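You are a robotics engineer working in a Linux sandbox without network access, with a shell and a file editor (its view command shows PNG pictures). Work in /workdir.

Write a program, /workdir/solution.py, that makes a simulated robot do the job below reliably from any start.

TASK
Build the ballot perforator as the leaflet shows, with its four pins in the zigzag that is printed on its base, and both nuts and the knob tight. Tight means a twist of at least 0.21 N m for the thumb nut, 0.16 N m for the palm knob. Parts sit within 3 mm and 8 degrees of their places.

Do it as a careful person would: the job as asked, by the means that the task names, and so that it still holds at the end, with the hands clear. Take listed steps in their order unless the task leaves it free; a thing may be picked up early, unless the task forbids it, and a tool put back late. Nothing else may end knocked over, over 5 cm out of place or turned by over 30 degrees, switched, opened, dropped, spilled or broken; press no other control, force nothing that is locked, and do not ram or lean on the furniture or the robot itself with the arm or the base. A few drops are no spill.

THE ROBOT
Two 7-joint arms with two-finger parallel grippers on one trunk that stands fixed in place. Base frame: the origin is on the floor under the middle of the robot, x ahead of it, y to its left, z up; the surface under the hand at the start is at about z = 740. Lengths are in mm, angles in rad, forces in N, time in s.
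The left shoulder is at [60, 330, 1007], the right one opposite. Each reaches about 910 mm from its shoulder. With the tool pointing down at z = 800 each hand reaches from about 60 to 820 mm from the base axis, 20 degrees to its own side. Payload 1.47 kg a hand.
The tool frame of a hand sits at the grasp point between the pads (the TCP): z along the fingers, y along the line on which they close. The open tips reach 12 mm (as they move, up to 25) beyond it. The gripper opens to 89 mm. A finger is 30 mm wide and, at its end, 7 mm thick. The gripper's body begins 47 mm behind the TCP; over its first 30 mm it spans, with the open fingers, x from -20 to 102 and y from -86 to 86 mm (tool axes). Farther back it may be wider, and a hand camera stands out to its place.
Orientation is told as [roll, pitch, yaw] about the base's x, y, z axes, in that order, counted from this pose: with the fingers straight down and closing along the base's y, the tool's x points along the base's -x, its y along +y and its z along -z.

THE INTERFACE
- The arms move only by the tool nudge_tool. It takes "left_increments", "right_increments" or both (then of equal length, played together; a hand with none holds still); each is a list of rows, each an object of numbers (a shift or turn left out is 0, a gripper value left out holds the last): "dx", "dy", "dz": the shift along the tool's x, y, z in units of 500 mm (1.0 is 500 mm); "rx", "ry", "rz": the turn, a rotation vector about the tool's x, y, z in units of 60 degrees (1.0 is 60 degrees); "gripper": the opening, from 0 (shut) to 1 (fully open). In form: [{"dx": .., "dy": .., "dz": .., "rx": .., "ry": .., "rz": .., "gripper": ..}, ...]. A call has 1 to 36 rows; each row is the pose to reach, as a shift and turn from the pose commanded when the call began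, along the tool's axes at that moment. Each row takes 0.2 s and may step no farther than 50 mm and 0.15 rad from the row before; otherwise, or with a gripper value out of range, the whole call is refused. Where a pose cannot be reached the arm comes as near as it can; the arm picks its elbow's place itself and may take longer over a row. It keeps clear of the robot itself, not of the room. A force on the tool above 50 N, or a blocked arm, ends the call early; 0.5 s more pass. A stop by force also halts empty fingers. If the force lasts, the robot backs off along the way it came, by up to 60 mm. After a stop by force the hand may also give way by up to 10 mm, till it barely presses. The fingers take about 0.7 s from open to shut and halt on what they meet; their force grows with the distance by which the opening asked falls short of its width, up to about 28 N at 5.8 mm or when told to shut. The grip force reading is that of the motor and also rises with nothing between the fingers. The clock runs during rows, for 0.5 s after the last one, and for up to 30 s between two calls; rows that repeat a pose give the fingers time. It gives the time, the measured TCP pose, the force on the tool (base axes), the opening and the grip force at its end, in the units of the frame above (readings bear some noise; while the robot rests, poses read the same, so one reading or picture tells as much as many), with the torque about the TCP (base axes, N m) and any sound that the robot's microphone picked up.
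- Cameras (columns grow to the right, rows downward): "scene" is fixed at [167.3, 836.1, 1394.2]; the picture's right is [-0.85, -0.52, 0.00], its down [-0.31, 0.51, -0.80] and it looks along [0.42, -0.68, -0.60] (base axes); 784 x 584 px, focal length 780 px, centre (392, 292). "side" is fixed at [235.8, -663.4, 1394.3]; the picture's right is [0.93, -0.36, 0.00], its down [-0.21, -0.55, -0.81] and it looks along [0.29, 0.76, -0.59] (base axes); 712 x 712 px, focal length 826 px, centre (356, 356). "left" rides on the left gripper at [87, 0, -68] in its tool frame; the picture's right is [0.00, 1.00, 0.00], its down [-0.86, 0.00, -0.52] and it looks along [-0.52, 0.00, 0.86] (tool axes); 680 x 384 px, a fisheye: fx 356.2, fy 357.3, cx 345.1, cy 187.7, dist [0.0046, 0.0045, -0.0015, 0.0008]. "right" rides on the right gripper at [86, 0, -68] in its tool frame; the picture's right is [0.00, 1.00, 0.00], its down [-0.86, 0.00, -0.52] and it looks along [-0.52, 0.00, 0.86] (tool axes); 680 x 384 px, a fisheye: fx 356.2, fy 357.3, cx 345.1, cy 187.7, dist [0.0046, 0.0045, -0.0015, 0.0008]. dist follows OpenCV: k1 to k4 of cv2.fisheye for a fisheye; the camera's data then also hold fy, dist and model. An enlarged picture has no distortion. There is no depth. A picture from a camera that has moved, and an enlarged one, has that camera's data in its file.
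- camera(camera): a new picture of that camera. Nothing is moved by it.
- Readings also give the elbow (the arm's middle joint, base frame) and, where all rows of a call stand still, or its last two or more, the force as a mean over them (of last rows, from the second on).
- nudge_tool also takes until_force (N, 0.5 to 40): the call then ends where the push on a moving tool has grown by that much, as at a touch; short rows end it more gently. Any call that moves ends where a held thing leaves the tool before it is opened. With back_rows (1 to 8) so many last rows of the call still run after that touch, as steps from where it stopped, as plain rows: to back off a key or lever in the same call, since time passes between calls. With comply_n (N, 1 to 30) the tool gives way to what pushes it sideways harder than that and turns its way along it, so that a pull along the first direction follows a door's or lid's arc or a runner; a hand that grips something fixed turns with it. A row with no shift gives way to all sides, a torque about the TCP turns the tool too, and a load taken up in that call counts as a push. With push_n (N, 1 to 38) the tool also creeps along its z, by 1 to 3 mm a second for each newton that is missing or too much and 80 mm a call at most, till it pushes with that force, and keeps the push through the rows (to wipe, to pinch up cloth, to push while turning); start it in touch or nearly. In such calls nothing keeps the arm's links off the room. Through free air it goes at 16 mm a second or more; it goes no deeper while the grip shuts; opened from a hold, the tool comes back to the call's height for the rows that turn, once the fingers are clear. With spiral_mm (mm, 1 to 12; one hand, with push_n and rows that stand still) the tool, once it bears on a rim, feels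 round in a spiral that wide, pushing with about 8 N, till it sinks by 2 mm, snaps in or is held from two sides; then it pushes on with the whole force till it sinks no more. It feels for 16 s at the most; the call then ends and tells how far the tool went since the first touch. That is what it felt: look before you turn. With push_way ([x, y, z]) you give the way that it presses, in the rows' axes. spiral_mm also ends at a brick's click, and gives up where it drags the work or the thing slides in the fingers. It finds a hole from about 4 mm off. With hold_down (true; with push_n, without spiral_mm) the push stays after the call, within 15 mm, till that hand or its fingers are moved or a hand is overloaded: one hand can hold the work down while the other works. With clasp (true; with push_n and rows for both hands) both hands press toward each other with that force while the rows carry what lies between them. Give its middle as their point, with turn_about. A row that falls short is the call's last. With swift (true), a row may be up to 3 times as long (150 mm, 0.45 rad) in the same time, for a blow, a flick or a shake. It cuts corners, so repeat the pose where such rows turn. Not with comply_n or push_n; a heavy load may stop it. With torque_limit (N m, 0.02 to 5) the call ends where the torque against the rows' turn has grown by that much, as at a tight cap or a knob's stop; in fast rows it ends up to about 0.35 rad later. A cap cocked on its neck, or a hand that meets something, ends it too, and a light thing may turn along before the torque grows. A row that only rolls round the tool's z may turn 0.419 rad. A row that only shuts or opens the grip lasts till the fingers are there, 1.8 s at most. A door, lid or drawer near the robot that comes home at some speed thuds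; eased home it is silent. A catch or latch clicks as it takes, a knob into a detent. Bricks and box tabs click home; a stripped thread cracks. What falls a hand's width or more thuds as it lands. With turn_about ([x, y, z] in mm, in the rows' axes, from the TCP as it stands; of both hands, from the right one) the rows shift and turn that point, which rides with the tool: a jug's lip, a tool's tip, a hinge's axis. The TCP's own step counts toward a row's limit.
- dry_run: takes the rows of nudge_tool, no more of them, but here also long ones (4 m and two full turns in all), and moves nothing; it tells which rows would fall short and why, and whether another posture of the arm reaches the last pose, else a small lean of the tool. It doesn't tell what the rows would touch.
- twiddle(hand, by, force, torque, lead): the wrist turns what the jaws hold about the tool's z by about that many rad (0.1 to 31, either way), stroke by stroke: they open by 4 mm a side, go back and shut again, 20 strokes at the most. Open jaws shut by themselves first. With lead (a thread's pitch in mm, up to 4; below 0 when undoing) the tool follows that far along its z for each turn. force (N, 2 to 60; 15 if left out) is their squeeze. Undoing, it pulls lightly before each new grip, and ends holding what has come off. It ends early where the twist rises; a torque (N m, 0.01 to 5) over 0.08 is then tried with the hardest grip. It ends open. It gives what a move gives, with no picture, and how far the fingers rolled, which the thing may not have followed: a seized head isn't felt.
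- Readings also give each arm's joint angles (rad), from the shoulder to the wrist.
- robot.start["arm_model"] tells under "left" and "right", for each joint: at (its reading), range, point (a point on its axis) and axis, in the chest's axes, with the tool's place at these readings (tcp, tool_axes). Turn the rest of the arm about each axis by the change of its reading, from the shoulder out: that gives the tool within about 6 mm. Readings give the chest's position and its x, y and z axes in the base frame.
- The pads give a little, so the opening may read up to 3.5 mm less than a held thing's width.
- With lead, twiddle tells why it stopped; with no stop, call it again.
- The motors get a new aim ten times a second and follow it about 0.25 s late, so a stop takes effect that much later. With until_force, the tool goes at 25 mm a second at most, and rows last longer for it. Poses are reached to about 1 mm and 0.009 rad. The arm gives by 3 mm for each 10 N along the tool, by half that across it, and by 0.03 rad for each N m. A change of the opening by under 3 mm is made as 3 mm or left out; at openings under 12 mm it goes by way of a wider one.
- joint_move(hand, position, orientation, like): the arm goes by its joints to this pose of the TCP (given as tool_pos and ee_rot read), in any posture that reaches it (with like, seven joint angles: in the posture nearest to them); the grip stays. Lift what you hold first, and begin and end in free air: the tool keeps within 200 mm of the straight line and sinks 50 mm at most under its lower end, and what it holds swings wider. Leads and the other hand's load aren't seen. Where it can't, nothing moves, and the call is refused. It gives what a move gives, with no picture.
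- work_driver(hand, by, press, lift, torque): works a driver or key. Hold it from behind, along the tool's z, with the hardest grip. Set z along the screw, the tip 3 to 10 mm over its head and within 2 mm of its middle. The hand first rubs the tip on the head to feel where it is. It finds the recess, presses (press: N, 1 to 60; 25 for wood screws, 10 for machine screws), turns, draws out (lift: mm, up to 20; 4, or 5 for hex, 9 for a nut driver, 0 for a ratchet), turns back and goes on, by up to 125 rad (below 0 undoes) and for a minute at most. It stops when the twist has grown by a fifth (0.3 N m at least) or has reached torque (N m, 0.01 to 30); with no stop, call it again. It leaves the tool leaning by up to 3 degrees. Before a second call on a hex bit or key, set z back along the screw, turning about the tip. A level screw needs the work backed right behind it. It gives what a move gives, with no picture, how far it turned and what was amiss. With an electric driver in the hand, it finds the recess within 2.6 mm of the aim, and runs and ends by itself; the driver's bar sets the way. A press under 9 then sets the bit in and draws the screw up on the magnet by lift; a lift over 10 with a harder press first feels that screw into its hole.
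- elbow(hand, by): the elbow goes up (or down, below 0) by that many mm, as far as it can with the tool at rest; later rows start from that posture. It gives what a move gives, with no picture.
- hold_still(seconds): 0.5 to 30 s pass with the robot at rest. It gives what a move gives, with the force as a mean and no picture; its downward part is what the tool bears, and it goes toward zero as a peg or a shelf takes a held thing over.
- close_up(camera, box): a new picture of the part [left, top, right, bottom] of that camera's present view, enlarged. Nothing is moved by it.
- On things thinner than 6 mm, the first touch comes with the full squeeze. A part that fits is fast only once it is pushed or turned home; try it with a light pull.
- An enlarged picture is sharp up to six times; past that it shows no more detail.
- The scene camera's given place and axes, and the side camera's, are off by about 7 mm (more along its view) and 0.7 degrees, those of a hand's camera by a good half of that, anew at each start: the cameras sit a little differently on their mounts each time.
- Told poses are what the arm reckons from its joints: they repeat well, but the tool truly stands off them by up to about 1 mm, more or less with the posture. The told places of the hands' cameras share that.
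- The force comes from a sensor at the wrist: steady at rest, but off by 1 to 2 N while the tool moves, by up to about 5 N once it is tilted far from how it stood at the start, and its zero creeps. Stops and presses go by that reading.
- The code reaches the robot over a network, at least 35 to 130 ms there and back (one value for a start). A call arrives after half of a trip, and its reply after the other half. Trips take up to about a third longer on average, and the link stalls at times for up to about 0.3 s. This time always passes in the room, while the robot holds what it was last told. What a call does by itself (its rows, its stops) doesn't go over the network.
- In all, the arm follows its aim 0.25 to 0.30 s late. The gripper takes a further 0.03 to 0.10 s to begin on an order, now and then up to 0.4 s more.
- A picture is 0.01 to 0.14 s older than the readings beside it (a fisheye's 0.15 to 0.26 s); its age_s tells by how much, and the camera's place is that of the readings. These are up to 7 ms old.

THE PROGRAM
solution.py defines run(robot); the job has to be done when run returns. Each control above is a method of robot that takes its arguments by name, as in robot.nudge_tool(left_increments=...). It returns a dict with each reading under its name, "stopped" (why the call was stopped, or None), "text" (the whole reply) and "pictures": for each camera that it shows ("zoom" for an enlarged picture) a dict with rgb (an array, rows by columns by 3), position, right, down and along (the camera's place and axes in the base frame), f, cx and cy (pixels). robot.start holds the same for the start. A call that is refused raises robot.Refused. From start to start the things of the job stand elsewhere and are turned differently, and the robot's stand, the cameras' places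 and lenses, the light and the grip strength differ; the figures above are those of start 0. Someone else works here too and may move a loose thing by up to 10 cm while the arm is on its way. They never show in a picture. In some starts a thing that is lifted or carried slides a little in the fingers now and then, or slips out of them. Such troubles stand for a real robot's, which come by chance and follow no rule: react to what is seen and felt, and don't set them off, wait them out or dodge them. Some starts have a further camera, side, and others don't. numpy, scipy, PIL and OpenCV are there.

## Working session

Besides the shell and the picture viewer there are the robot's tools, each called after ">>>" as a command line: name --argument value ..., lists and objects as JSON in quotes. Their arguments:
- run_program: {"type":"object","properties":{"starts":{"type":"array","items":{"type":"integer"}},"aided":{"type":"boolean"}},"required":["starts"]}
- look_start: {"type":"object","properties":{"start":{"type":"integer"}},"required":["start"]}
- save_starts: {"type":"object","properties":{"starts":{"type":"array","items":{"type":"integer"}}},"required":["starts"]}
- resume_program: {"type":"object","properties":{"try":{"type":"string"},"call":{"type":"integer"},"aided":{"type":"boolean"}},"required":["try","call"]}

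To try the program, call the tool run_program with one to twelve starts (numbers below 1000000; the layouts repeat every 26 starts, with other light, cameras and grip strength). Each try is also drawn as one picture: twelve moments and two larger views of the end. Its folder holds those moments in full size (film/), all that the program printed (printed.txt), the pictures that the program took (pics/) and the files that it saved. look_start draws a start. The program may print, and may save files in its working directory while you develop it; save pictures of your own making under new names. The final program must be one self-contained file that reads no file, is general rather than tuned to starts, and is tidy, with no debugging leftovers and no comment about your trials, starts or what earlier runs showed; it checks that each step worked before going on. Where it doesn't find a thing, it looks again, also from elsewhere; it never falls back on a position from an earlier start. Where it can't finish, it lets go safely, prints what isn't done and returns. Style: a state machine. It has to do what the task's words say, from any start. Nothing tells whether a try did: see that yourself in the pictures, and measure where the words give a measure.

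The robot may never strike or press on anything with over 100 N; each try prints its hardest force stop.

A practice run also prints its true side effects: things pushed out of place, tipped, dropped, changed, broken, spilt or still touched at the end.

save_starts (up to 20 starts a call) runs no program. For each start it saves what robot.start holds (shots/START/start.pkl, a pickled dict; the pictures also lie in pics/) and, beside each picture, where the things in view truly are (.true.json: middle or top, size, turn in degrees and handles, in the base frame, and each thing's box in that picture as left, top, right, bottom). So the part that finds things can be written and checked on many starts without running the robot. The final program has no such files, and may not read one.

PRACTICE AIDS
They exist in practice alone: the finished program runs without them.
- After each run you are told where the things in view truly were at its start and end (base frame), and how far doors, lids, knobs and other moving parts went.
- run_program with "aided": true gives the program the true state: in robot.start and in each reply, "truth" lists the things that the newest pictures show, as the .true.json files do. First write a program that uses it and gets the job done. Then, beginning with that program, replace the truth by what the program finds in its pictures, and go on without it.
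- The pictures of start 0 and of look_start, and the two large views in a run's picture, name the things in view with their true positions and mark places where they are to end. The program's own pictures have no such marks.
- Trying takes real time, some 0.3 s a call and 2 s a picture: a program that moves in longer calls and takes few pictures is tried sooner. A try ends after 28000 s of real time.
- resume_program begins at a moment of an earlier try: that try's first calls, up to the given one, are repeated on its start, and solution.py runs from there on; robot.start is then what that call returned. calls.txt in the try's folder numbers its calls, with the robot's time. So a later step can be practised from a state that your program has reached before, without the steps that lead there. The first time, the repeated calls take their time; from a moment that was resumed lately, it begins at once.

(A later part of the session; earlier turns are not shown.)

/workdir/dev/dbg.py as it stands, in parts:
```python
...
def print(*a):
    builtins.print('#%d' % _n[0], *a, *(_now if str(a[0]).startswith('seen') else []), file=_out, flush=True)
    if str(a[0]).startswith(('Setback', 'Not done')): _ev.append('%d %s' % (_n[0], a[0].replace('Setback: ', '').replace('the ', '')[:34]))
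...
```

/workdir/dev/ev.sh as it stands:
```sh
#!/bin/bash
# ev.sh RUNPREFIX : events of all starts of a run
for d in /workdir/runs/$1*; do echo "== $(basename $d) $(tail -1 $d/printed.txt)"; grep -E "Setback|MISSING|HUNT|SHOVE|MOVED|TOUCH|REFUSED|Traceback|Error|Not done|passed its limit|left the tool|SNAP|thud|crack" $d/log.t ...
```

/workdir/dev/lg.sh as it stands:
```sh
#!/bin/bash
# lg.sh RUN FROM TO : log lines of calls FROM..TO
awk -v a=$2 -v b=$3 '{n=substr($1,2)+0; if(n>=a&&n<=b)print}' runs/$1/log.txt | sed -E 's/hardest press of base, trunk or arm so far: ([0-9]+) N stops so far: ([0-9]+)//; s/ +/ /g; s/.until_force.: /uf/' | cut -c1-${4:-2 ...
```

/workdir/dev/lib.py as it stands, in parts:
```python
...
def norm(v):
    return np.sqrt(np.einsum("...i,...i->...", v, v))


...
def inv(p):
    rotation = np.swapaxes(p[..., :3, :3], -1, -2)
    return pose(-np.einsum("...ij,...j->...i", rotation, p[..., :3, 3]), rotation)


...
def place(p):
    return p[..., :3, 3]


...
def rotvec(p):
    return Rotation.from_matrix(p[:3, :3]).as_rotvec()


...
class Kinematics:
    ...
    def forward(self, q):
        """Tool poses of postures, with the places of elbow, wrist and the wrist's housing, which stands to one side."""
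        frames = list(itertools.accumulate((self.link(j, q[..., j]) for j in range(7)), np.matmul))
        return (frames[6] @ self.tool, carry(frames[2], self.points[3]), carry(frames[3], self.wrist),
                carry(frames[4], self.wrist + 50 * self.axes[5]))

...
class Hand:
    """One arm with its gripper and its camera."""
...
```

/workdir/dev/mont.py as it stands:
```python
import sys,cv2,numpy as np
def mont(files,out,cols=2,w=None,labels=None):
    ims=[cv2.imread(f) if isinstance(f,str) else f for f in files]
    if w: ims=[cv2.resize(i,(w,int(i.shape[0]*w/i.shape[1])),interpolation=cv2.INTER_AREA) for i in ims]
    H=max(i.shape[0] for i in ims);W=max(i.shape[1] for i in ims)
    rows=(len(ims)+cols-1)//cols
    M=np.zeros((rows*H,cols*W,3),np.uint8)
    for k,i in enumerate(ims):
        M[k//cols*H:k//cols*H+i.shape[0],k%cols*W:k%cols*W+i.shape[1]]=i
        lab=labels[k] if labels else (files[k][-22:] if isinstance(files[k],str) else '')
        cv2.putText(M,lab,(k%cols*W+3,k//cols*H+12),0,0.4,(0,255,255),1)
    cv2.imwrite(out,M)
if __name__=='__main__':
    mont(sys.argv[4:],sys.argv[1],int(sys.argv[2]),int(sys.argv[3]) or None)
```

View /workdir/v/a.png

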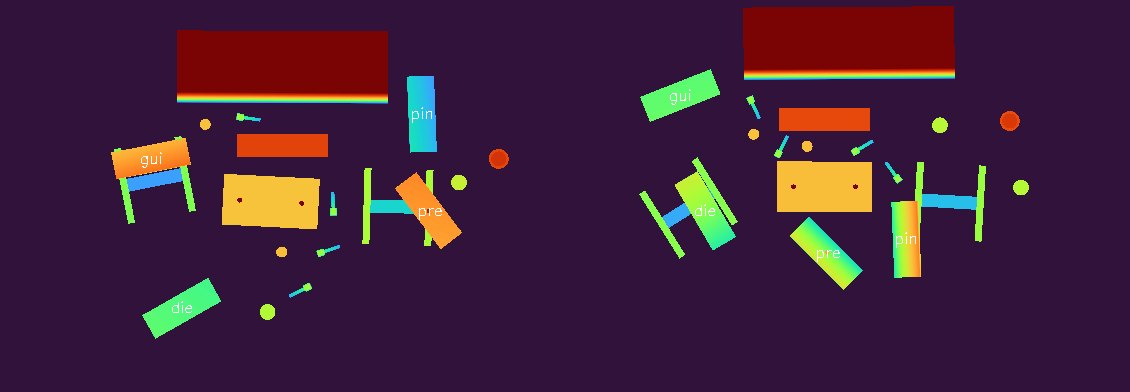

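>>> run_program --starts '[10,7,0,1,2,3]' --aided true

```text
start 10: the program ran to its end; ended at 1813 s after 903 calls; force stops 0; side effects: none; picture: runs/022_start10/film.png
truly, at the start (base frame, mm): perforator base middle [645.0, 190.0, 792.0], turned -90.0 degrees; die plate middle [597.0, 428.0, 747.0], turned 31.0 degrees; guide plate middle [827.0, 478.0, 745.0], turned 112.0 degrees; pin plate middle [541.0, 26.0, 752.0], turned 2.0 degrees; press plate middle [511.0, 187.0, 750.0], turned -135.0 degrees; marking pin middle [803.0, 332.0, 745.0], turned 116.0 degrees; marking pin middle [726.0, 274.0, 745.0], turned -117.0 degrees; marking pin middle [675.0, 53.0, 745.0], turned -54.0 degrees; marking pin middle [725.0, 114.0, 745.0], turned -150.0 degrees; buffer sleeve middle [750.0, 331.0, 750.0], turned -107.0 degrees; buffer sleeve middle [726.0, 225.0, 750.0], turned -48.0 degrees; thumb nut middle [769.0, -41.0, 747.0], turned -29.0 degrees; thumb nut middle [644.0, -204.0, 747.0], turned -119.0 degrees; palm knob middle [777.0, -181.0, 756.0], turned 76.0 degrees; plate rest middle [603.0, 462.0, 746.0], turned -58.0 degrees; plate rest middle [616.0, -60.0, 746.0], turned -94.0 degrees
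truly, at the end (base frame, mm): perforator base middle [645.0, 190.0, 792.0], turned -90.0 degrees; die plate middle [646.0, 190.0, 764.0], turned 90.0 degrees; guide plate middle [645.0, 190.0, 773.0], turned 90.0 degrees; pin plate middle [646.0, 190.0, 802.0], turned 90.0 degrees; press plate middle [645.0, 190.0, 828.0], turned -90.0 degrees; marking pin middle [632.0, 158.0, 795.0], turned 94.0 degrees; marking pin middle [660.0, 179.0, 795.0], turned 56.0 degrees; marking pin middle [632.0, 202.0, 795.0], turned 91.0 degrees; marking pin middle [660.0, 223.0, 795.0], turned 96.0 degrees; buffer sleeve middle [645.0, 128.0, 788.0], turned -137.0 degrees; buffer sleeve middle [645.0, 252.0, 788.0], turned -32.0 degrees; thumb nut middle [645.0, 128.0, 835.0], turned 100.0 degrees; thumb nut middle [645.0, 252.0, 835.0], turned 40.0 degrees; palm knob middle [645.0, 190.0, 844.0], turned -29.0 degrees
filled 13 real 2453 cpu 288 events 0

start 7: the program ran to its end; ended at 1564 s after 803 calls; force stops 0; side effects: none; picture: runs/022_start7/film.png
truly, at the start (base frame, mm): perforator base middle [615.0, 169.0, 792.0], turned -93.0 degrees; die plate middle [402.0, 346.0, 744.0], turned -60.0 degrees; guide plate middle [702.0, 409.0, 757.0], turned -79.0 degrees; pin plate middle [790.0, -138.0, 744.0], turned 2.0 degrees; press plate middle [597.0, -149.0, 762.0], turned 37.0 degrees; marking pin middle [437.0, 109.0, 745.0], turned 28.0 degrees; marking pin middle [781.0, 212.0, 745.0], turned 174.0 degrees; marking pin middle [611.0, 41.0, 745.0], turned -88.0 degrees; marking pin middle [517.0, 50.0, 745.0], turned -164.0 degrees; buffer sleeve middle [515.0, 146.0, 750.0], turned -45.0 degrees; buffer sleeve middle [770.0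, 298.0, 750.0], turned -1.0 degrees; thumb nut middle [395.0, 174.0, 747.0], turned -123.0 degrees; thumb nut middle [653.0, -210.0, 747.0], turned 19.0 degrees; palm knob middle [700.0, -290.0, 756.0], turned 63.0 degrees; plate rest middle [605.0, -89.0, 746.0], turned -92.0 degrees
truly, at the end (base frame, mm): perforator base middle [615.0, 169.0, 792.0], turned -93.0 degrees; die plate middle [616.0, 169.0, 764.0], turned -93.0 degrees; guide plate middle [616.0, 169.0, 773.0], turned -93.0 degrees; pin plate middle [615.0, 169.0, 802.0], turned 87.0 degrees; press plate middle [616.0, 169.0, 828.0], turned -93.0 degrees; marking pin middle [600.0, 137.0, 795.0], turned 71.0 degrees; marking pin middle [632.0, 201.0, 795.0], turned 131.0 degrees; marking pin middle [629.0, 157.0, 795.0], turned 81.0 degrees; marking pin middle [602.0, 180.0, 795.0], turned 63.0 degrees; buffer sleeve middle [612.0, 106.0, 788.0], turned -34.0 degrees; buffer sleeve middle [619.0, 230.0, 788.0], turned -18.0 degrees; thumb nut middle [612.0, 107.0, 835.0], turned 134.0 degrees; thumb nut middle [618.0, 231.0, 835.0], turned -150.0 degrees; palm knob middle [616.0, 169.0, 844.0], turned -135.0 degrees
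filled 13 real 2116 cpu 155 events 7

start 0: the program ran to its end; ended at 1949 s after 1036 calls; force stops 0; side effects: none; picture: runs/022_start0/film.png
truly, at the start (base frame, mm): perforator base middle [625.0, 168.0, 792.0], turned -88.0 degrees; die plate middle [465.0, 421.0, 753.0], turned 75.0 degrees; guide plate middle [689.0, 344.0, 751.0], turned 170.0 degrees; pin plate middle [459.0, -66.0, 744.0], turned -91.0 degrees; press plate middle [668.0, -157.0, 762.0], turned 83.0 degrees; marking pin middle [524.0, 60.0, 745.0], turned -33.0 degrees; marking pin middle [488.0, 134.0, 745.0], turned -59.0 degrees; marking pin middle [444.0, 215.0, 745.0], turned -90.0 degrees; marking pin middle [638.0, -291.0, 745.0], turned -136.0 degrees; buffer sleeve middle [503.0, 186.0, 750.0], turned -67.0 degrees; buffer sleeve middle [725.0, 503.0, 750.0], turned 179.0 degrees; thumb nut middle [750.0, 15.0, 747.0], turned 88.0 degrees; thumb nut middle [716.0, -38.0, 747.0], turned 148.0 degrees; palm knob middle [782.0, -123.0, 756.0], turned -147.0 degrees; plate rest middle [600.0, -97.0, 746.0], turned -92.0 degrees; plate rest middle [551.0, 401.0, 746.0], turned -97.0 degrees
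truly, at the end (base frame, mm): perforator base middle [625.0, 168.0, 792.0], turned -88.0 degrees; die plate middle [624.0, 167.0, 764.0], turned -88.0 degrees; guide plate middle [625.0, 168.0, 773.0], turned 92.0 degrees; pin plate middle [625.0, 168.0, 802.0], turned 93.0 degrees; press plate middle [624.0, 167.0, 828.0], turned -88.0 degrees; marking pin middle [611.0, 178.0, 795.0], turned 92.0 degrees; marking pin middle [639.0, 158.0, 795.0], turned 32.0 degrees; marking pin middle [638.0, 201.0, 795.0], turned -123.0 degrees; marking pin middle [613.0, 134.0, 795.0], turned 83.0 degrees; buffer sleeve middle [627.0, 105.0, 788.0], turned -93.0 degrees; buffer sleeve middle [622.0, 230.0, 788.0], turned 137.0 degrees; thumb nut middle [622.0, 230.0, 834.0], turned 36.0 degrees; thumb nut middle [627.0, 106.0, 835.0], turned 66.0 degrees; palm knob middle [624.0, 167.0, 844.0], turned -84.0 degrees; plate rest middle [551.0, 401.0, 746.0], turned -98.0 degrees
filled 13 real 2637 cpu 265 events 12

start 1: the program ran to its end; ended at 1331 s after 695 calls; force stops 0; side effects: none; picture: runs/022_start1/film.png
truly, at the start (base frame, mm): perforator base middle [513.0, 117.0, 792.0], turned 131.0 degrees; die plate middle [418.0, 411.0, 744.0], turned 0.0 degrees; guide plate middle [662.0, 325.0, 754.0], turned 68.0 degrees; pin plate middle [373.0, -50.0, 744.0], turned -13.0 degrees; press plate middle [728.0, -115.0, 750.0], turned -79.0 degrees; marking pin middle [786.0, 374.0, 745.0], turned -161.0 degrees; marking pin middle [565.0, 262.0, 745.0], turned 0.0 degrees; marking pin middle [783.0, 228.0, 745.0], turned -91.0 degrees; marking pin middle [869.0, -110.0, 745.0], turned -110.0 degrees; buffer sleeve middle [657.0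, 89.0, 750.0], turned 127.0 degrees; buffer sleeve middle [728.0, 511.0, 750.0], turned 112.0 degrees; thumb nut middle [776.0, -39.0, 747.0], turned -170.0 degrees; thumb nut middle [668.0, -286.0, 747.0], turned -152.0 degrees; palm knob middle [607.0, -209.0, 756.0], turned 132.0 degrees; plate rest middle [595.0, -95.0, 746.0], turned -90.0 degrees; plate rest middle [595.0, 375.0, 746.0], turned -90.0 degrees
truly, at the end (base frame, mm): perforator base middle [514.0, 117.0, 792.0], turned 130.0 degrees; die plate middle [514.0, 117.0, 764.0], turned -50.0 degrees; guide plate middle [514.0, 116.0, 773.0], turned -50.0 degrees; pin plate middle [514.0, 116.0, 802.0], turned 131.0 degrees; press plate middle [513.0, 117.0, 828.0], turned -50.0 degrees; marking pin middle [525.0, 81.0, 795.0], turned 145.0 degrees; marking pin middle [531.0, 116.0, 795.0], turned -58.0 degrees; marking pin middle [496.0, 115.0, 795.0], turned -75.0 degrees; marking pin middle [503.0, 150.0, 794.0], turned -127.0 degrees; buffer sleeve middle [554.0, 70.0, 788.0], turned 107.0 degrees; buffer sleeve middle [474.0, 164.0, 788.0], turned -14.0 degrees; thumb nut middle [473.0, 164.0, 834.0], turned -143.0 degrees; thumb nut middle [554.0, 69.0, 835.0], turned 152.0 degrees; palm knob middle [513.0, 117.0, 844.0], turned -68.0 degrees
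filled 13 real 1941 cpu 129 events 0

start 2: the program ran to its end; ended at 1198 s after 672 calls; force stops 0; side effects: none; picture: runs/022_start2/film.png
truly, at the start (base frame, mm): perforator base middle [645.0, 140.0, 792.0], turned -90.0 degrees; die plate middle [536.0, 399.0, 750.0], turned -106.0 degrees; guide plate middle [674.0, 402.0, 757.0], turned -90.0 degrees; pin plate middle [509.0, -62.0, 756.0], turned -105.0 degrees; press plate middle [612.0, -80.0, 762.0], turned -87.0 degrees; marking pin middle [440.0, 167.0, 745.0], turned 27.0 degrees; marking pin middle [545.0, 221.0, 745.0], turned 118.0 degrees; marking pin middle [725.0, 286.0, 745.0], turned 166.0 degrees; marking pin middle [791.0, 300.0, 745.0], turned 88.0 degrees; buffer sleeve middle [609.0, 266.0, 750.0], turned -50.0 degrees; buffer sleeve middle [818.0, 455.0, 750.0], turned -18.0 degrees; thumb nut middle [657.0, -241.0, 747.0], turned -172.0 degrees; thumb nut middle [749.0, -305.0, 747.0], turned -117.0 degrees; palm knob middle [687.0, -153.0, 756.0], turned 67.0 degrees; plate rest middle [567.0, -82.0, 746.0], turned -87.0 degrees; plate rest middle [629.0, 402.0, 746.0], turned -90.0 degrees
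truly, at the end (base frame, mm): perforator base middle [645.0, 140.0, 792.0], turned -90.0 degrees; die plate middle [645.0, 140.0, 764.0], turned -90.0 degrees; guide plate middle [645.0, 140.0, 773.0], turned -90.0 degrees; pin plate middle [646.0, 140.0, 802.0], turned -90.0 degrees; press plate middle [612.0, -80.0, 762.0], turned -87.0 degrees; marking pin middle [631.0, 107.0, 795.0], turned 79.0 degrees; marking pin middle [660.0, 129.0, 795.0], turned 97.0 degrees; marking pin middle [632.0, 151.0, 795.0], turned 118.0 degrees; marking pin middle [660.0, 173.0, 801.0], turned 126.0 degrees; buffer sleeve middle [645.0, 202.0, 788.0], turned -22.0 degrees; buffer sleeve middle [645.0, 77.0, 788.0], turned -63.0 degrees; thumb nut middle [657.0, -241.0, 747.0], turned -172.0 degrees; thumb nut middle [749.0, -305.0, 747.0], turned -117.0 degrees; palm knob middle [687.0, -153.0, 756.0], turned 67.0 degrees
filled 8 real 1307 cpu 148 events 3

start 3: the program ran to its end; ended at 4046 s after 2093 calls; force stops 0; side effects: none; picture: runs/022_start3/film.png
truly, at the start (base frame, mm): perforator base middle [603.0, 166.0, 792.0], turned -88.0 degrees; die plate middle [484.0, 334.0, 744.0], turned 87.0 degrees; guide plate middle [640.0, 375.0, 757.0], turned -90.0 degrees; pin plate middle [445.0, -72.0, 751.0], turned -153.0 degrees; press plate middle [596.0, -36.0, 761.0], turned 82.0 degrees; marking pin middle [705.0, -12.0, 745.0], turned 13.0 degrees; marking pin middle [429.0, 75.0, 745.0], turned 104.0 degrees; marking pin middle [510.0, 226.0, 745.0], turned -108.0 degrees; marking pin middle [830.0, -66.0, 745.0], turned 54.0 degrees; buffer sleeve middle [612.0, 482.0, 750.0], turned -133.0 degrees; buffer sleeve middle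 [737.0, 329.0, 750.0], turned -50.0 degrees; thumb nut middle [722.0, -113.0, 747.0], turned -126.0 degrees; thumb nut middle [838.0, -167.0, 747.0], turned -153.0 degrees; palm knob middle [532.0, -242.0, 756.0], turned 47.0 degrees; plate rest middle [570.0, -83.0, 746.0], turned -85.0 degrees; plate rest middle [595.0, 375.0, 746.0], turned -90.0 degrees
truly, at the end (base frame, mm): perforator base middle [603.0, 165.0, 792.0], turned -88.0 degrees; die plate middle [604.0, 165.0, 764.0], turned 92.0 degrees; guide plate middle [603.0, 165.0, 773.0], turned -89.0 degrees; pin plate middle [604.0, 165.0, 802.0], turned -88.0 degrees; press plate middle [603.0, 165.0, 828.0], turned 92.0 degrees; marking pin middle [618.0, 155.0, 795.0], turned 82.0 degrees; marking pin middle [589.0, 176.0, 795.0], turned 91.0 degrees; marking pin middle [591.0, 131.0, 795.0], turned 59.0 degrees; marking pin middle [617.0, 199.0, 795.0], turned -14.0 degrees; buffer sleeve middle [602.0, 227.0, 788.0], turned -161.0 degrees; buffer sleeve middle [605.0, 103.0, 788.0], turned -63.0 degrees; thumb nut middle [605.0, 104.0, 835.0], turned 113.0 degrees; thumb nut middle [602.0, 227.0, 834.0], turned 49.0 degrees; palm knob middle [603.0, 165.0, 844.0], turned -131.0 degrees
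filled 13 real 4712 cpu 704 events 24
```

```bash
cd /workdir; dev/ev.sh 022_start2 14 100; dev/ev.sh 022_start7 16 80;  dev/ev.sh 022_start0 24 80; dev/ev.sh 022_start3 60 70; cat runs/022_start2/printed.txt | tail -3
```

```text
== 022_start2 filled 8 real 1307 cpu 148 events 3
#213 r nudge 4 p 453 140 913 left tool;#214 marking pin has slipped.;#220 MOVED marking pin [382, 274, 745.0] 29.0;#266 HUNT marking pin 0 [381 274. 744.35] tilt 83;#345 grip has missed marking pin.;#349 MOVED marking pin [446, 240, 745.0] -71.0;#395 HUNT marking pin 0 [446 239 744.27] tilt 84;#454 MOVED marking pin [470, 79, 745.0] 110.0;#672 Not done: marking pin not fitted, press plate not fitted, thumb nut not fitted, thumb nut not f;
== 022_start7 filled 13 real 2116 cpu 155 events 7
#291 REFUSED joint_move joint_move was refused: it found no way there; nothing m;#291 REFUSED joint_move joint_move was refused: it found no way there; nothing m;#291 joint_move was refused: it found no way there; nothing moved.;#292 REFUSED joint_move joint_move was refused: it found no way there; nothing m;#292 REFUSED joint_move joint_move was refused: it found no way there; nothing m;#292 joint_move was refused: it found no way there; nothing moved.;#293 REFUSED joint_move joint_move was refused: it found no way there; nothing m;#293 REFUSED joint_move joint_move was refused: it found no way there; nothing m;#293 joint_move was refused: it found no way there; nothing moved.;#294 REFUSED joint_move joint_move was refused: it found no way there; nothing m;#294 joint_move was refused: it found no way there; nothing moved.;#295 REFUSED joint_move joint_move was refused: it found no way there; nothing m;#295 REFUSED joint_move joint_move was refused: it found no way there; nothing m;#295 joint_move was refused: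 it found no way there; nothing moved.;#296 REFUSED joint_move joint_move was refused: it found no way there; nothing m;#296 REFUSED joint_move joint_move was refused: it found no way there; nothing m;
== 022_start0 filled 13 real 2637 cpu 265 events 12
#68 REFUSED joint_move joint_move was refused: it found no way there; nothing mo;#68 REFUSED joint_move joint_move was refused: it found no way there; nothing mo;#68 joint_move was refused: it found no way there; nothing moved.;#69 REFUSED joint_move joint_move was refused: it found no way there; nothing mo;#69 REFUSED joint_move joint_move was refused: it found no way there; nothing mo;#69 joint_move was refused: it found no way there; nothing moved.;#70 REFUSED joint_move joint_move was refused: it found no way there; nothing mo;#70 REFUSED joint_move joint_move was refused: it found no way there; nothing mo;#70 joint_move was refused: it found no way there; nothing moved.;#71 REFUSED joint_move joint_move was refused: it found no way there; nothing mo;#71 REFUSED joint_move joint_move was refused: it found no way there; nothing mo;#71 joint_move was refused: it found no way there; nothing moved.;#72 REFUSED joint_move joint_move was refused: it found no way there; nothing mo;#72 REFUSED joint_move joint_move was refused: it found no way there; nothing mo;#72 joint_move was refused: it found no way there; nothing moved.;#73 REFUSED joint_move joint_move was refused: it found no way there; nothing mo;#73 REFUSED joint_move joint_move was refused: it found no way there; nothing mo;#73 joint_move was refused: it found no way there; nothing moved.;#74 REFUSED joint_move joint_move was refused: it found no way there; nothing mo;#74 REFUSED joint_move joint_move was refused: it found no way there; nothing mo;#74 joint_move was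 refused: it found no way there; nothing moved.;#75 REFUSED joint_move joint_move was refused: it found no way there; nothing mo;#75 REFUSED joint_move joint_move was refused: it found no way there; nothing mo;#75 joint_move was refused: it found no way there; nothing moved.;
== 022_start3 filled 13 real 4712 cpu 704 events 24
#179 marking pin is not where it was.;#231 HUNT marking pin 0 [428 74 745.25] tilt 83;#236 marking pin is not where it was.;#290 HUNT marking pin 0 [428 74 744.46] tilt 83;#297 marking pin is not where it was.;#347 HUNT marking pin 0 [428 74 745.21] tilt 83;#352 marking pin is not where it was.;#403 HUNT marking pin 0 [428 74 745.06] tilt 83;#408 marking pin is not where it was.;#424 REFUSED joint_move joint_move was refused: it found no way there;;#458 HUNT marking pin 0 [427 74 745.02] tilt 84;#463 marking pin is not where it was.;#514 HUNT marking pin 0 [427 74 744 ] tilt 83;#519 marking pin is not where it was.;#572 HUNT marking pin 0 [428 74 745.01] tilt 83;#577 marking pin is not where it was.;#628 HUNT marking pin 0 [428 74 745.53] tilt 83;#633 marking pin is not where it was.;#684 HUNT marking pin 0 [428 74 744.49] tilt 83;#689 marking pin is not where it was.;#740 HUNT marking pin 0 [428 74 745 ] tilt 83;#745 marking pin is not where it was.;#796 HUNT marking pin 0 [428 74 745.29] tilt 83;#827 marking pin is not where it was.;#878 HUNT marking pin 0 [428 74 745.19] tilt 83;#883 marking pin is not where it was.;#937 HUNT marking pin 0 [428 74 744.87] tilt 83;#944 marking pin is not where it was.;#995 HUNT palm knob 0 [ 532 -241 756 ] tilt 0;#1008 HUNT marking pin 0 [428 74 744.67] tilt 83;#1015 marking pin is not where it was.;#1066 HUNT marking pin 0 [428 74 745 ] tilt 84;#1071 marking pin is not where it was.;#1122 HUNT marking pin 0 [428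 74 745 ] tilt 83;#1127 marking pin is not where it was.;#1178 HUNT marking pin 0 [428 74 745.24] tilt 83;#1183 marking pin is not where it was.;#1236 HUNT marking pin 0 [428 74 744.91] tilt 83;#1241 marking pin is not where it was.;#1292 HUNT marking pin 0 [427 74 745.19] tilt 83;#1297 marking pin is not where it was.;#1348 HUNT marking pin 0 [428 74 745.14] tilt 83;#1353 marking pin is not where it was.;#1404 HUNT marking pin 0 [428 74 745.28] tilt 83;#1409 marking pin is not where it was.;#1460 HUNT marking pin 0 [427 74 745.05] tilt 83;#1465 marking pin is not where it was.;#1518 HUNT marking pin 0 [428 74 745.12] tilt 83;#1593 HUNT marking pin 0 [829 -65 745.26] tilt 83;#1593 SHOVE marking pin [829 -65 745.26] 7 [-52 -71 0. ];#1605 MOVED marking pin [816, -87, 745.0] -120.0;#1651 HUNT marking pin 0 [815 -86 745.38] tilt 83;#1674 MOVED marking pin [451, 81, 745.0] 163.0;#1682 REFUSED joint_move joint_move was refused: it found no way there;#1682 joint_move was refused: it found no way there; nothing moved.;#1853 MOVED thumb nut [450, 80, 747.0] 8.0;#2009 MOVED palm knob [451, 80, 756.0] 27.0;
filled 8 real 1307 cpu 148 events 3
```

```bash
cd /workdir && sed -i 's/s\/the \/\/g; /s\/the \/\/g; s\/joint_move.*nothing moved\/\/; /' dev/ev.sh; grep -h "REFUSED" runs/022_start{0,7,3}/log.txt | sed -E 's/REFUSED.*nothing moved//; s/ +/ /g' | awk '!seen[$2 $3 $4]++' | cut -c1-130 | head -22; dev/lg.sh 022_start0 64 68 90 | grep -v fit; dev/lg.sh 022_start0 79 84 70 | grep -vE "fit|REFU"; dev/lg.sh 022_start7 289 291 70 | grep -vE "fit|REFU"
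```

```text
#68 [ 0.43 0.17 -0.47 2.01 -1.38 0.06 1.32] from [0.485, 0.209, -0.904, 1.981, -2.763, -0.85, 0.682]
#68 [ 0.38 0.12 -0.04 2.04 0.01 0.97 1.95] from [0.485, 0.209, -0.904, 1.981, -2.763, -0.85, 0.682]
#69 [ 0.49 0.17 -0.53 2. -1.37 0.07 -0.26] from [0.485, 0.209, -0.904, 1.981, -2.763, -0.85, 0.682]
#69 [ 0.49 0.13 -0.15 2.02 0.02 0.99 -1.2 ] from [0.485, 0.209, -0.904, 1.981, -2.763, -0.85, 0.682]
#70 [-0.07 0.23 0.06 2. -1.51 0.08 -0.16] from [0.485, 0.209, -0.904, 1.981, -2.763, -0.85, 0.682]
#70 [-0.62 0.25 1.03 2.02 -0.25 1.02 -1. ] from [0.485, 0.209, -0.904, 1.981, -2.763, -0.85, 0.682]
#71 [-0.1 0.23 0.09 2.01 -1.51 0.07 1.42] from [0.485, 0.209, -0.904, 1.981, -2.763, -0.85, 0.682]
#71 [-0.69 0.25 1.09 2.04 -0.26 1. 2.15] from [0.485, 0.209, -0.904, 1.981, -2.763, -0.85, 0.682]
#72 [ 0.8 0.04 -0.68 2.15 -1.41 0.05 0.69] from [0.485, 0.209, -0.904, 1.981, -2.763, -0.85, 0.682]
#72 [ 1.11 -0.14 -0.46 2.33 -0.07 0.94 0.7 ] from [0.485, 0.209, -0.904, 1.981, -2.763, -0.85, 0.682]
#73 [ 0.7 0.04 -0.58 2.15 -1.41 0.05 -0.88] from [0.485, 0.209, -0.904, 1.981, -2.763, -0.85, 0.682]
#73 [ 0.91 -0.13 -0.26 2.33 -0.05 0.94 -2.45] from [0.485, 0.209, -0.904, 1.981, -2.763, -0.85, 0.682]
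#74 [ 0.91 0.02 -0.79 2.16 -1.45 0.04 1.77] from [0.485, 0.209, -0.904, 1.981, -2.763, -0.85, 0.682]
#74 [ 1.34 -0.17 -0.67 2.33 -0.13 0.94 2.85] from [0.485, 0.209, -0.904, 1.981, -2.763, -0.85, 0.682]
#75 [ 0.23 0.03 -0.12 2.15 -1.32 0.05 0.44] from [0.485, 0.209, -0.904, 1.981, -2.763, -0.85, 0.682]
#75 [-0.03 -0.16 0.66 2.32 0.13 0.95 0.2 ] from [0.485, 0.209, -0.904, 1.981, -2.763, -0.85, 0.682]
#622 [0.66 0.61 0.1 1.39 0.33 0.94 2.1 ] from [0.48, 0.85, -0.138, 0.901, -0.267, 1.614, -1.047]
#291 [ 0.63 0.68 -0. 1.35 0.71 0.53 -1.11] from [0.702, 0.506, 0.173, 1.785, 1.822, -0.709, -1.265]
#291 [ 0.55 0.86 -0.17 0.91 -0.39 1.77 -0.95] from [0.702, 0.506, 0.173, 1.785, 1.822, -0.709, -1.265]
#292 [ 0.35 0.63 0.12 1.43 1.17 0.47 -0.13] from [0.702, 0.506, 0.173, 1.785, 1.822, -0.709, -1.265]
#292 [-0.01 0.76 0.07 1.08 0.51 1.65 1. ] from [0.702, 0.506, 0.173, 1.785, 1.822, -0.709, -1.265]
#293 [ 0.7 0.32 -0.09 1.96 0.48 -0.06 -1.46] from [0.702, 0.506, 0.173, 1.785, 1.822, -0.709, -1.265]
#64 l nudge 5 {uf4} p 459.8 421.2 770.5 F -0.7 0.3 0.2 w 64.0 0.1
#65 l nudge 1 p 459.7 421.3 770.7 F -0.6 0.1 0.4 w 52.1 27.8
#66 l nudge 3 p 458.3 420.6 805.8 F -0.8 0.7 -4.3 w 52.1 27.6
#66 inspect
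#67 align
#68 l nudge 4 p 458.8 421.8 925.9 F -0.3 0.1 -5.0 w 52.1 28.0
#68 REFUSED joint_move joint_move was refused: it found no way there; nothing moved [ 0.43
#68 REFUSED joint_move joint_move was refused: it found no way there; nothing moved [ 0.38
#68 Setback: joint_move was refused: it found no way there; nothing moved.
#68 recover
#68 inspect
#79 l nudge 11 {uf6} p 389.6 80.1 767.4 F 0.1 0.1 -4.2 w 52.1 27.7
#80 l nudge 7 {uf3} p 389.8 80.3 762.3 F 0.3 0.1 -3.2 w 52.1 27.9 stop
#81 l nudge 1 p 389.9 80.3 762.4 F -0.1 0.1 -0.1 w 60.8 0.0
#82 l nudge 2 p 389.6 80.2 817.6 F -0.2 0.0 -0.2 w 60.8 0.1
#82 search
#83 l nudge 3 p 390.1 80.7 917.9 F 0.1 -0.4 -0.4 w 60.8 0.0
#84 l joint p 421.7 519.6 986.8 F -1.2 0.7 -0.3 w 60.8 0.1
#289 l nudge 3 p 586.2 40.5 804.1 F 0.1 0.3 0.2 w 11.9 28.1
#289 inspect
#290 align
#291 l nudge 4 p 585.8 40.0 924.1 F 0.3 0.2 0.2 w 11.9 27.9
#291 Setback: joint_move was refused: it found no way there; nothing m
#291 recover
#291 inspect
```

```bash
cd /workdir && n=$(grep -m1 -E "check_seat" runs/022_start2/log.txt | cut -d' ' -f1 | tr -d '#'); echo $n; dev/lg.sh 022_start2 $((n-9)) $((n+26)) 110 | grep -v joint; python dev/dv.py 022_start3 179 236 231 && cp v/a.png v/b.png; python dev/dv.py 022_start2 $((n-7)) $n $((n+4)); python -c "
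import cv2,numpy as np
cv2.imwrite('v/a.png',np.vstack([cv2.imread('v/b.png'),cv2.imread('v/a.png')]))"
```

```text
291
#282 fit pin plate q 0.83 [ 0.07 -0.09 0.48] [-0.01 0.02 0.21]
#283 r nudge 1 p 614.7 109.8 874.7 F 0.7 0.6 0.2 w 11.9 27.5
#284 fit marking pin q 0.77 [ 0.2 -0.03 -0.23] [0.01 0.06 0.07]
#284 insert
#285 r nudge 8 {uf6} p 615.0 110.0 860.2 F 0.5 0.8 0.2 w 11.9 27.6
#286 r nudge 7 p 614.7 110.1 855.5 F 0.7 0.4 0.6 w 11.9 28.1
#286 probed marking pin 32.5 [0. 0.] [0. 0. 0.]
#287 r nudge 7 {uf5} p 614.6 110.4 827.5 F 0.5 1.0 0.1 w 11.9 27.7
#288 r nudge 2 {uf4} p 614.9 110.2 825.7 F 0.2 0.2 1.2 w 11.9 28.6
#289 r nudge 1 p 614.9 110.2 825.6 F 0.6 0.5 0.6 w 20.8 0.1
#290 r nudge 2 p 614.6 109.8 889.3 F 0.3 0.5 0.5 w 20.8 0.0
#290 verify
#291 fit marking pin q 0.72 [-0.42 0.08 1.59] [0.04 0.11 0. ]
#291 VERIFY marking pin 0.73 [-0.49 -0.39 2.7 ]
#291 check_seat
#292 r nudge 2 p 614.4 110.2 948.4 F 1.0 0.3 0.2 w 20.8 0.1
#301 VERIFY marking pin 0.77 [ 0.04 1.07 -0.76]
#301 done
#301 Fitted: marking pin.
#301 choose
#301 PART marking pin [725. 286. 745.] left cost 0.3 pitch/roll [0. 0.]
#301 approach
#302 l nudge 1 p 635.5 102.1 914.5 F -0.1 0.3 0.4 w 23.8 0.1
#303 l nudge 8 p 731.0 307.1 820.7 F 0.0 -0.2 0.6 w 23.8 0.1
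#304 fit marking pin q 0.56 [-0.23 0.27 0.01] [ 0. -0. 0.01]
#304 pick
#305 l nudge 1 p 730.4 307.9 804.7 F -0.3 0.0 0.3 w 23.8 0.0
#306 l nudge 8 {uf6} p 730.2 308.1 769.4 F 0.2 0.2 0.4 w 23.8 0.0
#307 l nudge 4 {uf4} p 730.7 308.3 765.1 F -0.1 0.1 0.5 w 23.8 0.0 stopped in row 4 (left hand): FORCE
#308 l nudge 1 p 730.7 308.3 765.1 F 0.0 0.2 0.5 w 12.5 27.6
#309 l nudge 3 p 730.2 307.9 800.0 F 0.0 0.3 0.2 w 12.5 27.7
#309 inspect
#310 fit marking pin q 0.73 [ 0.48 -0.16 0.15] [-0.01 0.31 -0.1 ]
#310 align
#311 l nudge 4 p 730.5 308.5 920.0 F 0.3 0.1 0.6 w 12.5 27.7
#314 l nudge 2 p 615.8 141.0 884.2 F 0.1 0.2 0.4 w 12.5 28.3
#315 fit pin plate q 0.82 [-0.07 -0.51 -0.7 ] [-0.02 0.01 0.04]
#316 l nudge 1 p 616.6 139.9 868.8 F 0.1 0.1 0.3 w 12.5 27.9
#317 fit marking pin q 0.75 [ 0.15 -0.04 -0.09] [ 0.01 -0.13 0.09]
#317 insert
```

View /workdir/v/a.png

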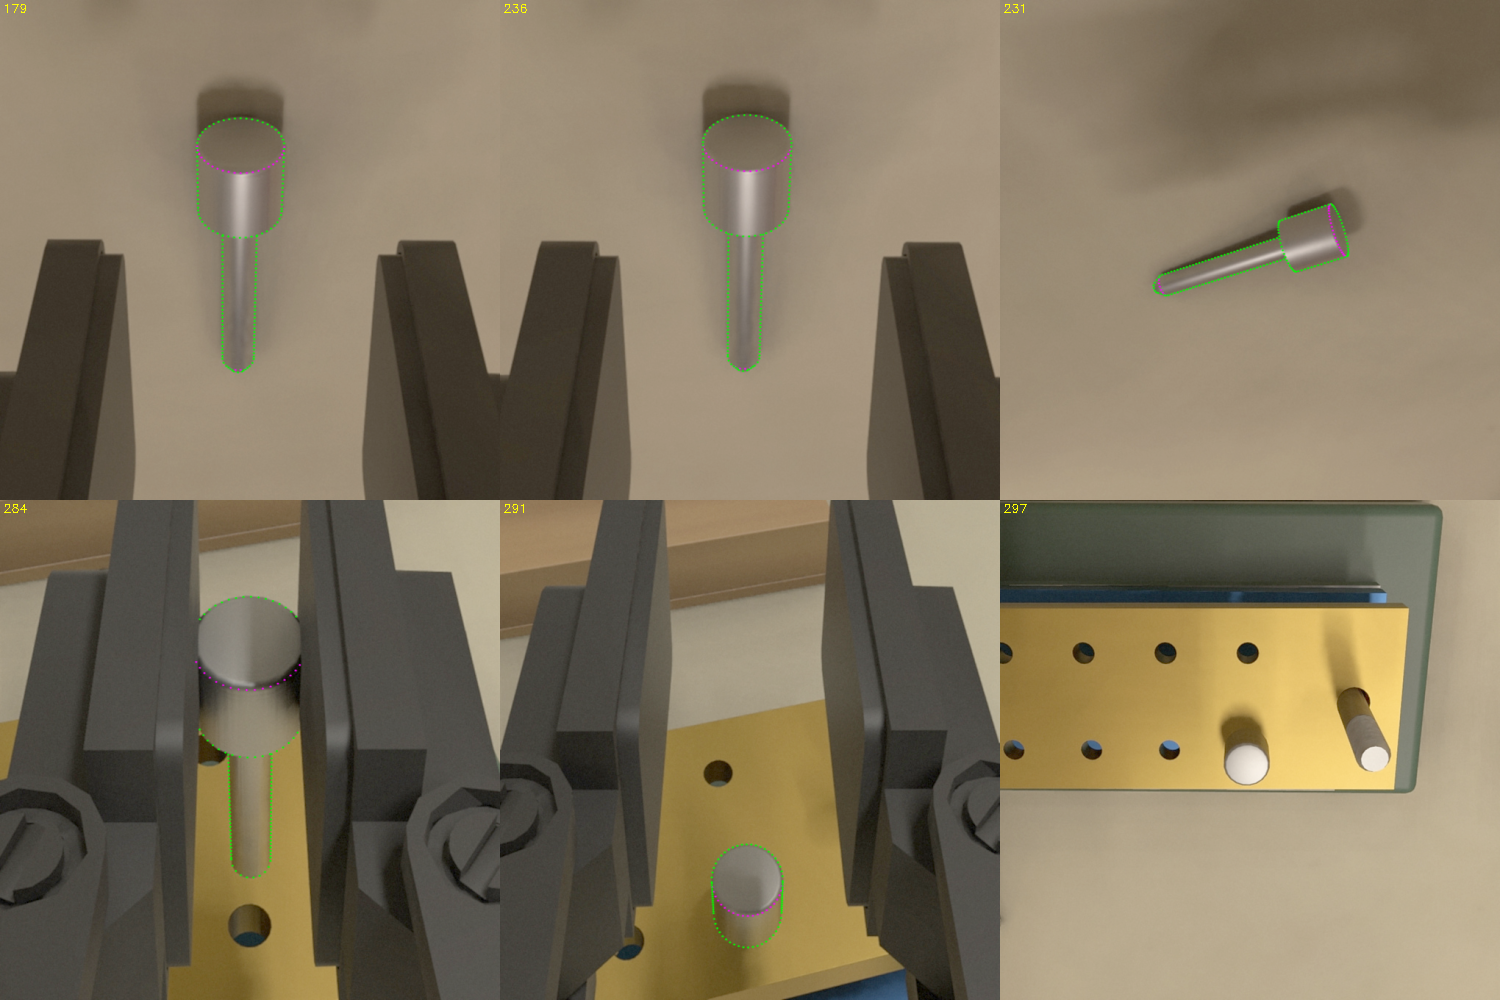

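```bash
cd /workdir && cat runs/02[12]*/log.txt | grep -B1 "is not where it was" | grep fit | awk '{print $4,$6}' | sort | uniq -c | tr -s ' ' | tr '\n' ';'; echo; dev/lg.sh 022_start2 470 528 120 | grep -vE "joint" | awk '/insert/{p=1} p' | head -34; grep -E "VERIFY" runs/022_start2/log.txt | tail -12 | awk '{print $1,$NF}' | tr '\n' ' '
```

```text
 1 pin 0.41; 7 pin 0.42; 6 pin 0.43; 7 pin 0.44; 2 pin 0.45; 1 plate 0.21;
#485 5.93] #501 6.14] #517 5.68] #533 5.93] #549 5.74] #565 6.03] #581 6.34] #597 6.49] #613 5.91] #629 6.17] #645 6.11] #661 5.84] 
```

```bash
cd /workdir && dev/lg.sh 022_start2 463 494 110 | grep -vE "joint" | sed 's/nudge //; s/stopped in row.*/STOP/'; python dev/dv.py 022_start2 475 478 482 485 && python -c "
import cv2; a=cv2.imread('v/a.png'); cv2.imwrite('v/a.png',cv2.resize(a,None,fx=.7,fy=.7,interpolation=cv2.INTER_AREA))"
```

```text
#464 r 2 p 640.8 162.6 887.9 F 0.7 0.8 1.0 w 12.5 27.8
#465 fit pin plate q 0.64 [0.18 0.14 0.05] [ 0. -0. -0.1]
#466 r 1 p 641.4 163.2 872.8 F 0.6 0.2 0.7 w 12.5 27.6
#467 fit marking pin q 0.71 [ 0.05 0.01 -0.08] [ 0.02 -0.13 0.06]
#467 insert
#468 r 8 {uf6} p 641.1 163.0 857.7 F 0.3 0.3 0.5 w 12.5 27.6
#469 r 7 p 641.3 163.2 852.5 F 0.4 0.3 0.5 w 12.5 27.9
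#469 probed marking pin 32.5 [0. 0.] [0. 0. 0.]
#470 r 4 {uf5} p 641.2 163.0 838.6 F 0.3 0.1 0.4 w 12.5 27.9
#471 r 2 {uf4} p 641.2 162.5 835.8 F 0.4 0.2 0.5 w 12.5 27.6
#472 r 1 p 641.3 162.6 835.9 F 0.3 0.2 0.7 w 20.8 0.1
#473 r 2 p 641.0 162.8 899.6 F 0.4 0.4 0.5 w 20.8 0.1
#473 verify
#474 fit marking pin q 0.67 [-0.3 0.26 8.67] [-0.46 -1.81 -0.01]
#474 fit marking pin q 0.70 [ 0.06 -0.66 -4.28] [ 0.22 -0.99 -0. ]
#474 VERIFY marking pin 0.71 [ 0.03 -1.21 13.18]
#474 check_seat
#475 r 2 p 641.2 162.2 940.2 F 0.2 0.2 0.5 w 20.8 0.1
#478 l 1 p 270.0 530.0 1059.7 F -0.2 0.2 0.5 w 88.8 0.0
#485 VERIFY marking pin 0.78 [-0.98 1.68 5.93]
#485 press_home
#486 l 1 p 664.2 168.6 913.7 F -0.2 0.0 0.6 w 0.0 22.6
#487 l 2 p 660.8 174.3 913.6 F -0.1 0.3 0.6 w 0.0 22.8
#488 l 36 {uf5} p 661.2 173.5 848.6 F -0.2 0.1 1.3 w 0.0 22.8 STOP
#489 l 4 {uf5} p 661.9 173.4 848.4 F -0.3 0.0 1.2 w 0.0 22.9 STOP
#490 l 4 {uf5} p 661.1 173.7 848.2 F -0.1 0.3 0.8 w 0.0 23.3 STOP
#491 l 4 {uf5} p 661.9 174.1 848.4 F 0.1 0.1 1.2 w 0.0 22.0 STOP
#492 l 4 {uf5} p 661.5 173.6 848.4 F -0.4 -0.1 1.1 w 0.0 22.8 STOP
#493 l 2 p 660.5 174.4 912.5 F 0.1 0.4 0.0 w 0.0 22.7
#494 l 1 p 660.7 174.1 913.0 F 0.0 0.2 0.5 w 60.1 0.1
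#494 check_seat
```

View /workdir/v/a.png

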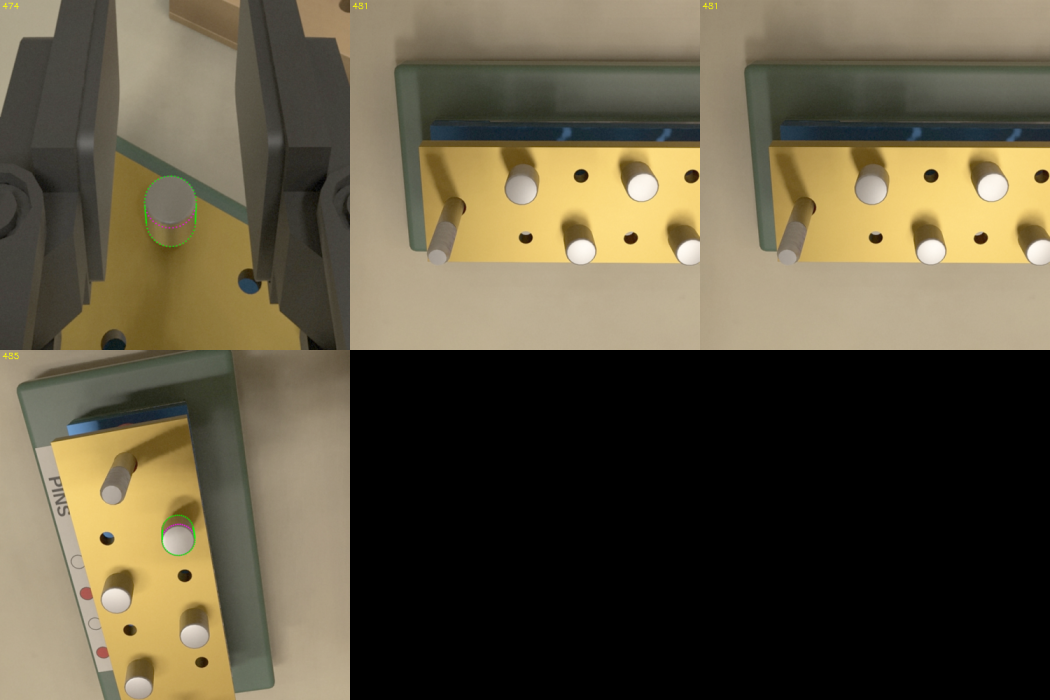

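```bash
cd /workdir && grep -m2 joint_move runs/022_start0/calls.txt | cut -c1-400; grep -n -E "^ *(7[4-9]|9[0-9]) " runs/022_start0/calls.txt | cut -c1-60 | head -8; grep -h "REFUSED" runs/022_start{7,3}/log.txt | sed -E 's/REFUSED.*nothing moved//; s/ +/ /g' | tail -5; dev/lg.sh 022_start0 76 78 70 | grep -v fit;  dev/lg.sh 022_start7 297 302 70 | grep -v -E "fit|REFU"
```

```text
2 4.0 s joint_move
3 7.5 s joint_move
74:74 144.5 s close_up
75:75 146.1 s close_up
76:76 147.7 s close_up
77:77 150.5 s joint_move
78:78 151.7 s nudge_tool
79:79 154.5 s nudge_tool
90:90 170.9 s joint_move
91:91 171.5 s close_up
#296 [0.87 0.49 0.01 1.7 0.67 0.45 0.57] from [0.702, 0.506, 0.173, 1.785, 1.822, -0.709, -1.265]
#296 [ 1.04 0.47 -0.15 1.61 -0.48 1.6 2.4 ] from [0.702, 0.506, 0.173, 1.785, 1.822, -0.709, -1.265]
#415 [ 1.01 1.11 0.12 1.03 1.31 -0.89 -1.05] from [0.838, 0.688, 0.18, 1.457, 0.48, 0.037, -1.368]
#424 [ 0.86 -0.49 -0.32 2.49 0.91 -0.08 -0.62] from [1.126, -0.517, -0.684, 2.393, 2.346, -0.787, -2.241]
#1682 [ 0.98 0.98 0.14 1.32 1.14 -0.88 -0.85] from [1.119, 0.607, -0.185, 1.639, 0.644, -0.012, 0.972]
#76 set_down
#77 l joint p 389.5 79.5 917.8 F -0.3 0.0 -4.8 w 52.1 27.6
#78 l nudge 3 p 389.9 80.5 818.0 F 0.2 -0.2 -4.5 w 52.1 27.8
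#297 set_down
#298 l nudge 6 p 426.0 53.5 827.6 F 0.1 0.9 -0.1 w 11.9 27.5
#299 l nudge 11 {uf6} p 425.5 53.0 776.6 F -0.1 0.9 0.1 w 11.9 27.8
#300 l nudge 8 {uf3} p 426.0 54.1 770.8 F 0.9 1.5 1.8 w 11.9 28.3
#301 l nudge 1 p 426.5 53.1 770.7 F 0.7 1.8 3.1 w 21.1 0.0
#302 l nudge 2 p 426.2 52.8 824.8 F 0.0 0.9 0.3 w 21.1 0.0
#302 search
```

```bash
cd /workdir/dev && cat > t_ref.py <<'E'
from ld import *; import types,re
def H(n,h):
    s=pickle.load(open(f'/workdir/shots/{n%26}/start.pkl','rb')); r=types.SimpleNamespace(start=s); return Hand(types.SimpleNamespace(robot=r,readings=s),h)
np.set_printoptions(precision=1,suppress=True)
seen=set()
for f in sorted(glob.glob('/workdir/runs/02[12]*/log.txt')):
    n=int(f.split('start')[1].split('/')[0]); h='l'
    for l in open(f):
        w=l.split()
        if len(w)>2 and w[1] in 'lr': h=w[1]
        if 'REFUSED' in l:
            b,a=[np.array(x.replace(',',' ').split(),float) for x in re.findall(r'\[(.*?)\]',l)]
            key=tuple(a); cnt=sum(k[0]==key for k in seen); seen.add((key,tuple(b)))
            if cnt>1: continue
            A=H(n,'left' if h=='l' else 'right').arm; T=A.forward(np.linspace(a,b,21))[0]; P=place(T); S=P-np.linspace(P[0],P[-1],21)
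            print(n,w[0],h,'stray %.0f sink %.0f'%(norm(S).max(),min(P[0,2],P[-1,2])-P[:,2].min()),'turn %.0f'%np.degrees(norm(rotvec(inv(T[0])@T[-1]))),'tilt',np.degrees(np.arccos(-T[[0,10,20],2,2])).round(),P[0].round(),P[-1].round(),'j6',a[5].round(2),b[5])
E
python t_ref.py
```

```text
20 #202 r stray 4 sink 0 turn 37 tilt [64. 73. 82.] [ 430.  179. 1014.] [426. 174. 947.] j6 1.41 1.46
20 #203 r stray 10 sink 0 turn 16 tilt [64. 72. 78.] [ 430.  179. 1014.] [425. 167. 937.] j6 1.41 1.74
21 #260 l stray 14 sink 12 turn 170 tilt [32. 49. 67.] [638. 296. 925.] [464. 238. 922.] j6 1.4 1.72
21 #448 l stray 34 sink 10 turn 90 tilt [51. 59. 67.] [752. -50. 940.] [588. 126. 938.] j6 0.08 -0.99
0 #68 l stray 65 sink 0 turn 108 tilt [14. 46. 56.] [459. 421. 925.] [ 700.  290. 1027.] j6 -0.85 0.06
0 #68 l stray 235 sink 0 turn 162 tilt [14. 56.  1.] [459. 421. 925.] [525. 164. 920.] j6 -0.85 0.97
0 #622 r stray 32 sink 17 turn 170 tilt [25.  1. 23.] [ 668. -161.  937.] [526. 171. 931.] j6 1.61 0.94
3 #424 l stray 79 sink 0 turn 42 tilt [31. 61. 67.] [422. 316. 985.] [ 531.  140. 1148.] j6 -0.79 -0.08
3 #1682 r stray 41 sink 0 turn 77 tilt [53. 68. 75.] [533. 264. 971.] [597. 194. 943.] j6 -0.01 -0.88
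7 #291 l stray 81 sink 0 turn 71 tilt [48. 58. 43.] [586.  39. 925.] [ 661. -156.  968.] j6 -0.71 0.53
7 #291 l stray 270 sink 23 turn 112 tilt [48. 44. 37.] [586.  39. 925.] [636. 178. 946.] j6 -0.71 1.77
7 #415 r stray 54 sink 0 turn 79 tilt [56. 72. 76.] [530. 315. 996.] [613. 199. 949.] j6 0.04 -0.89
```

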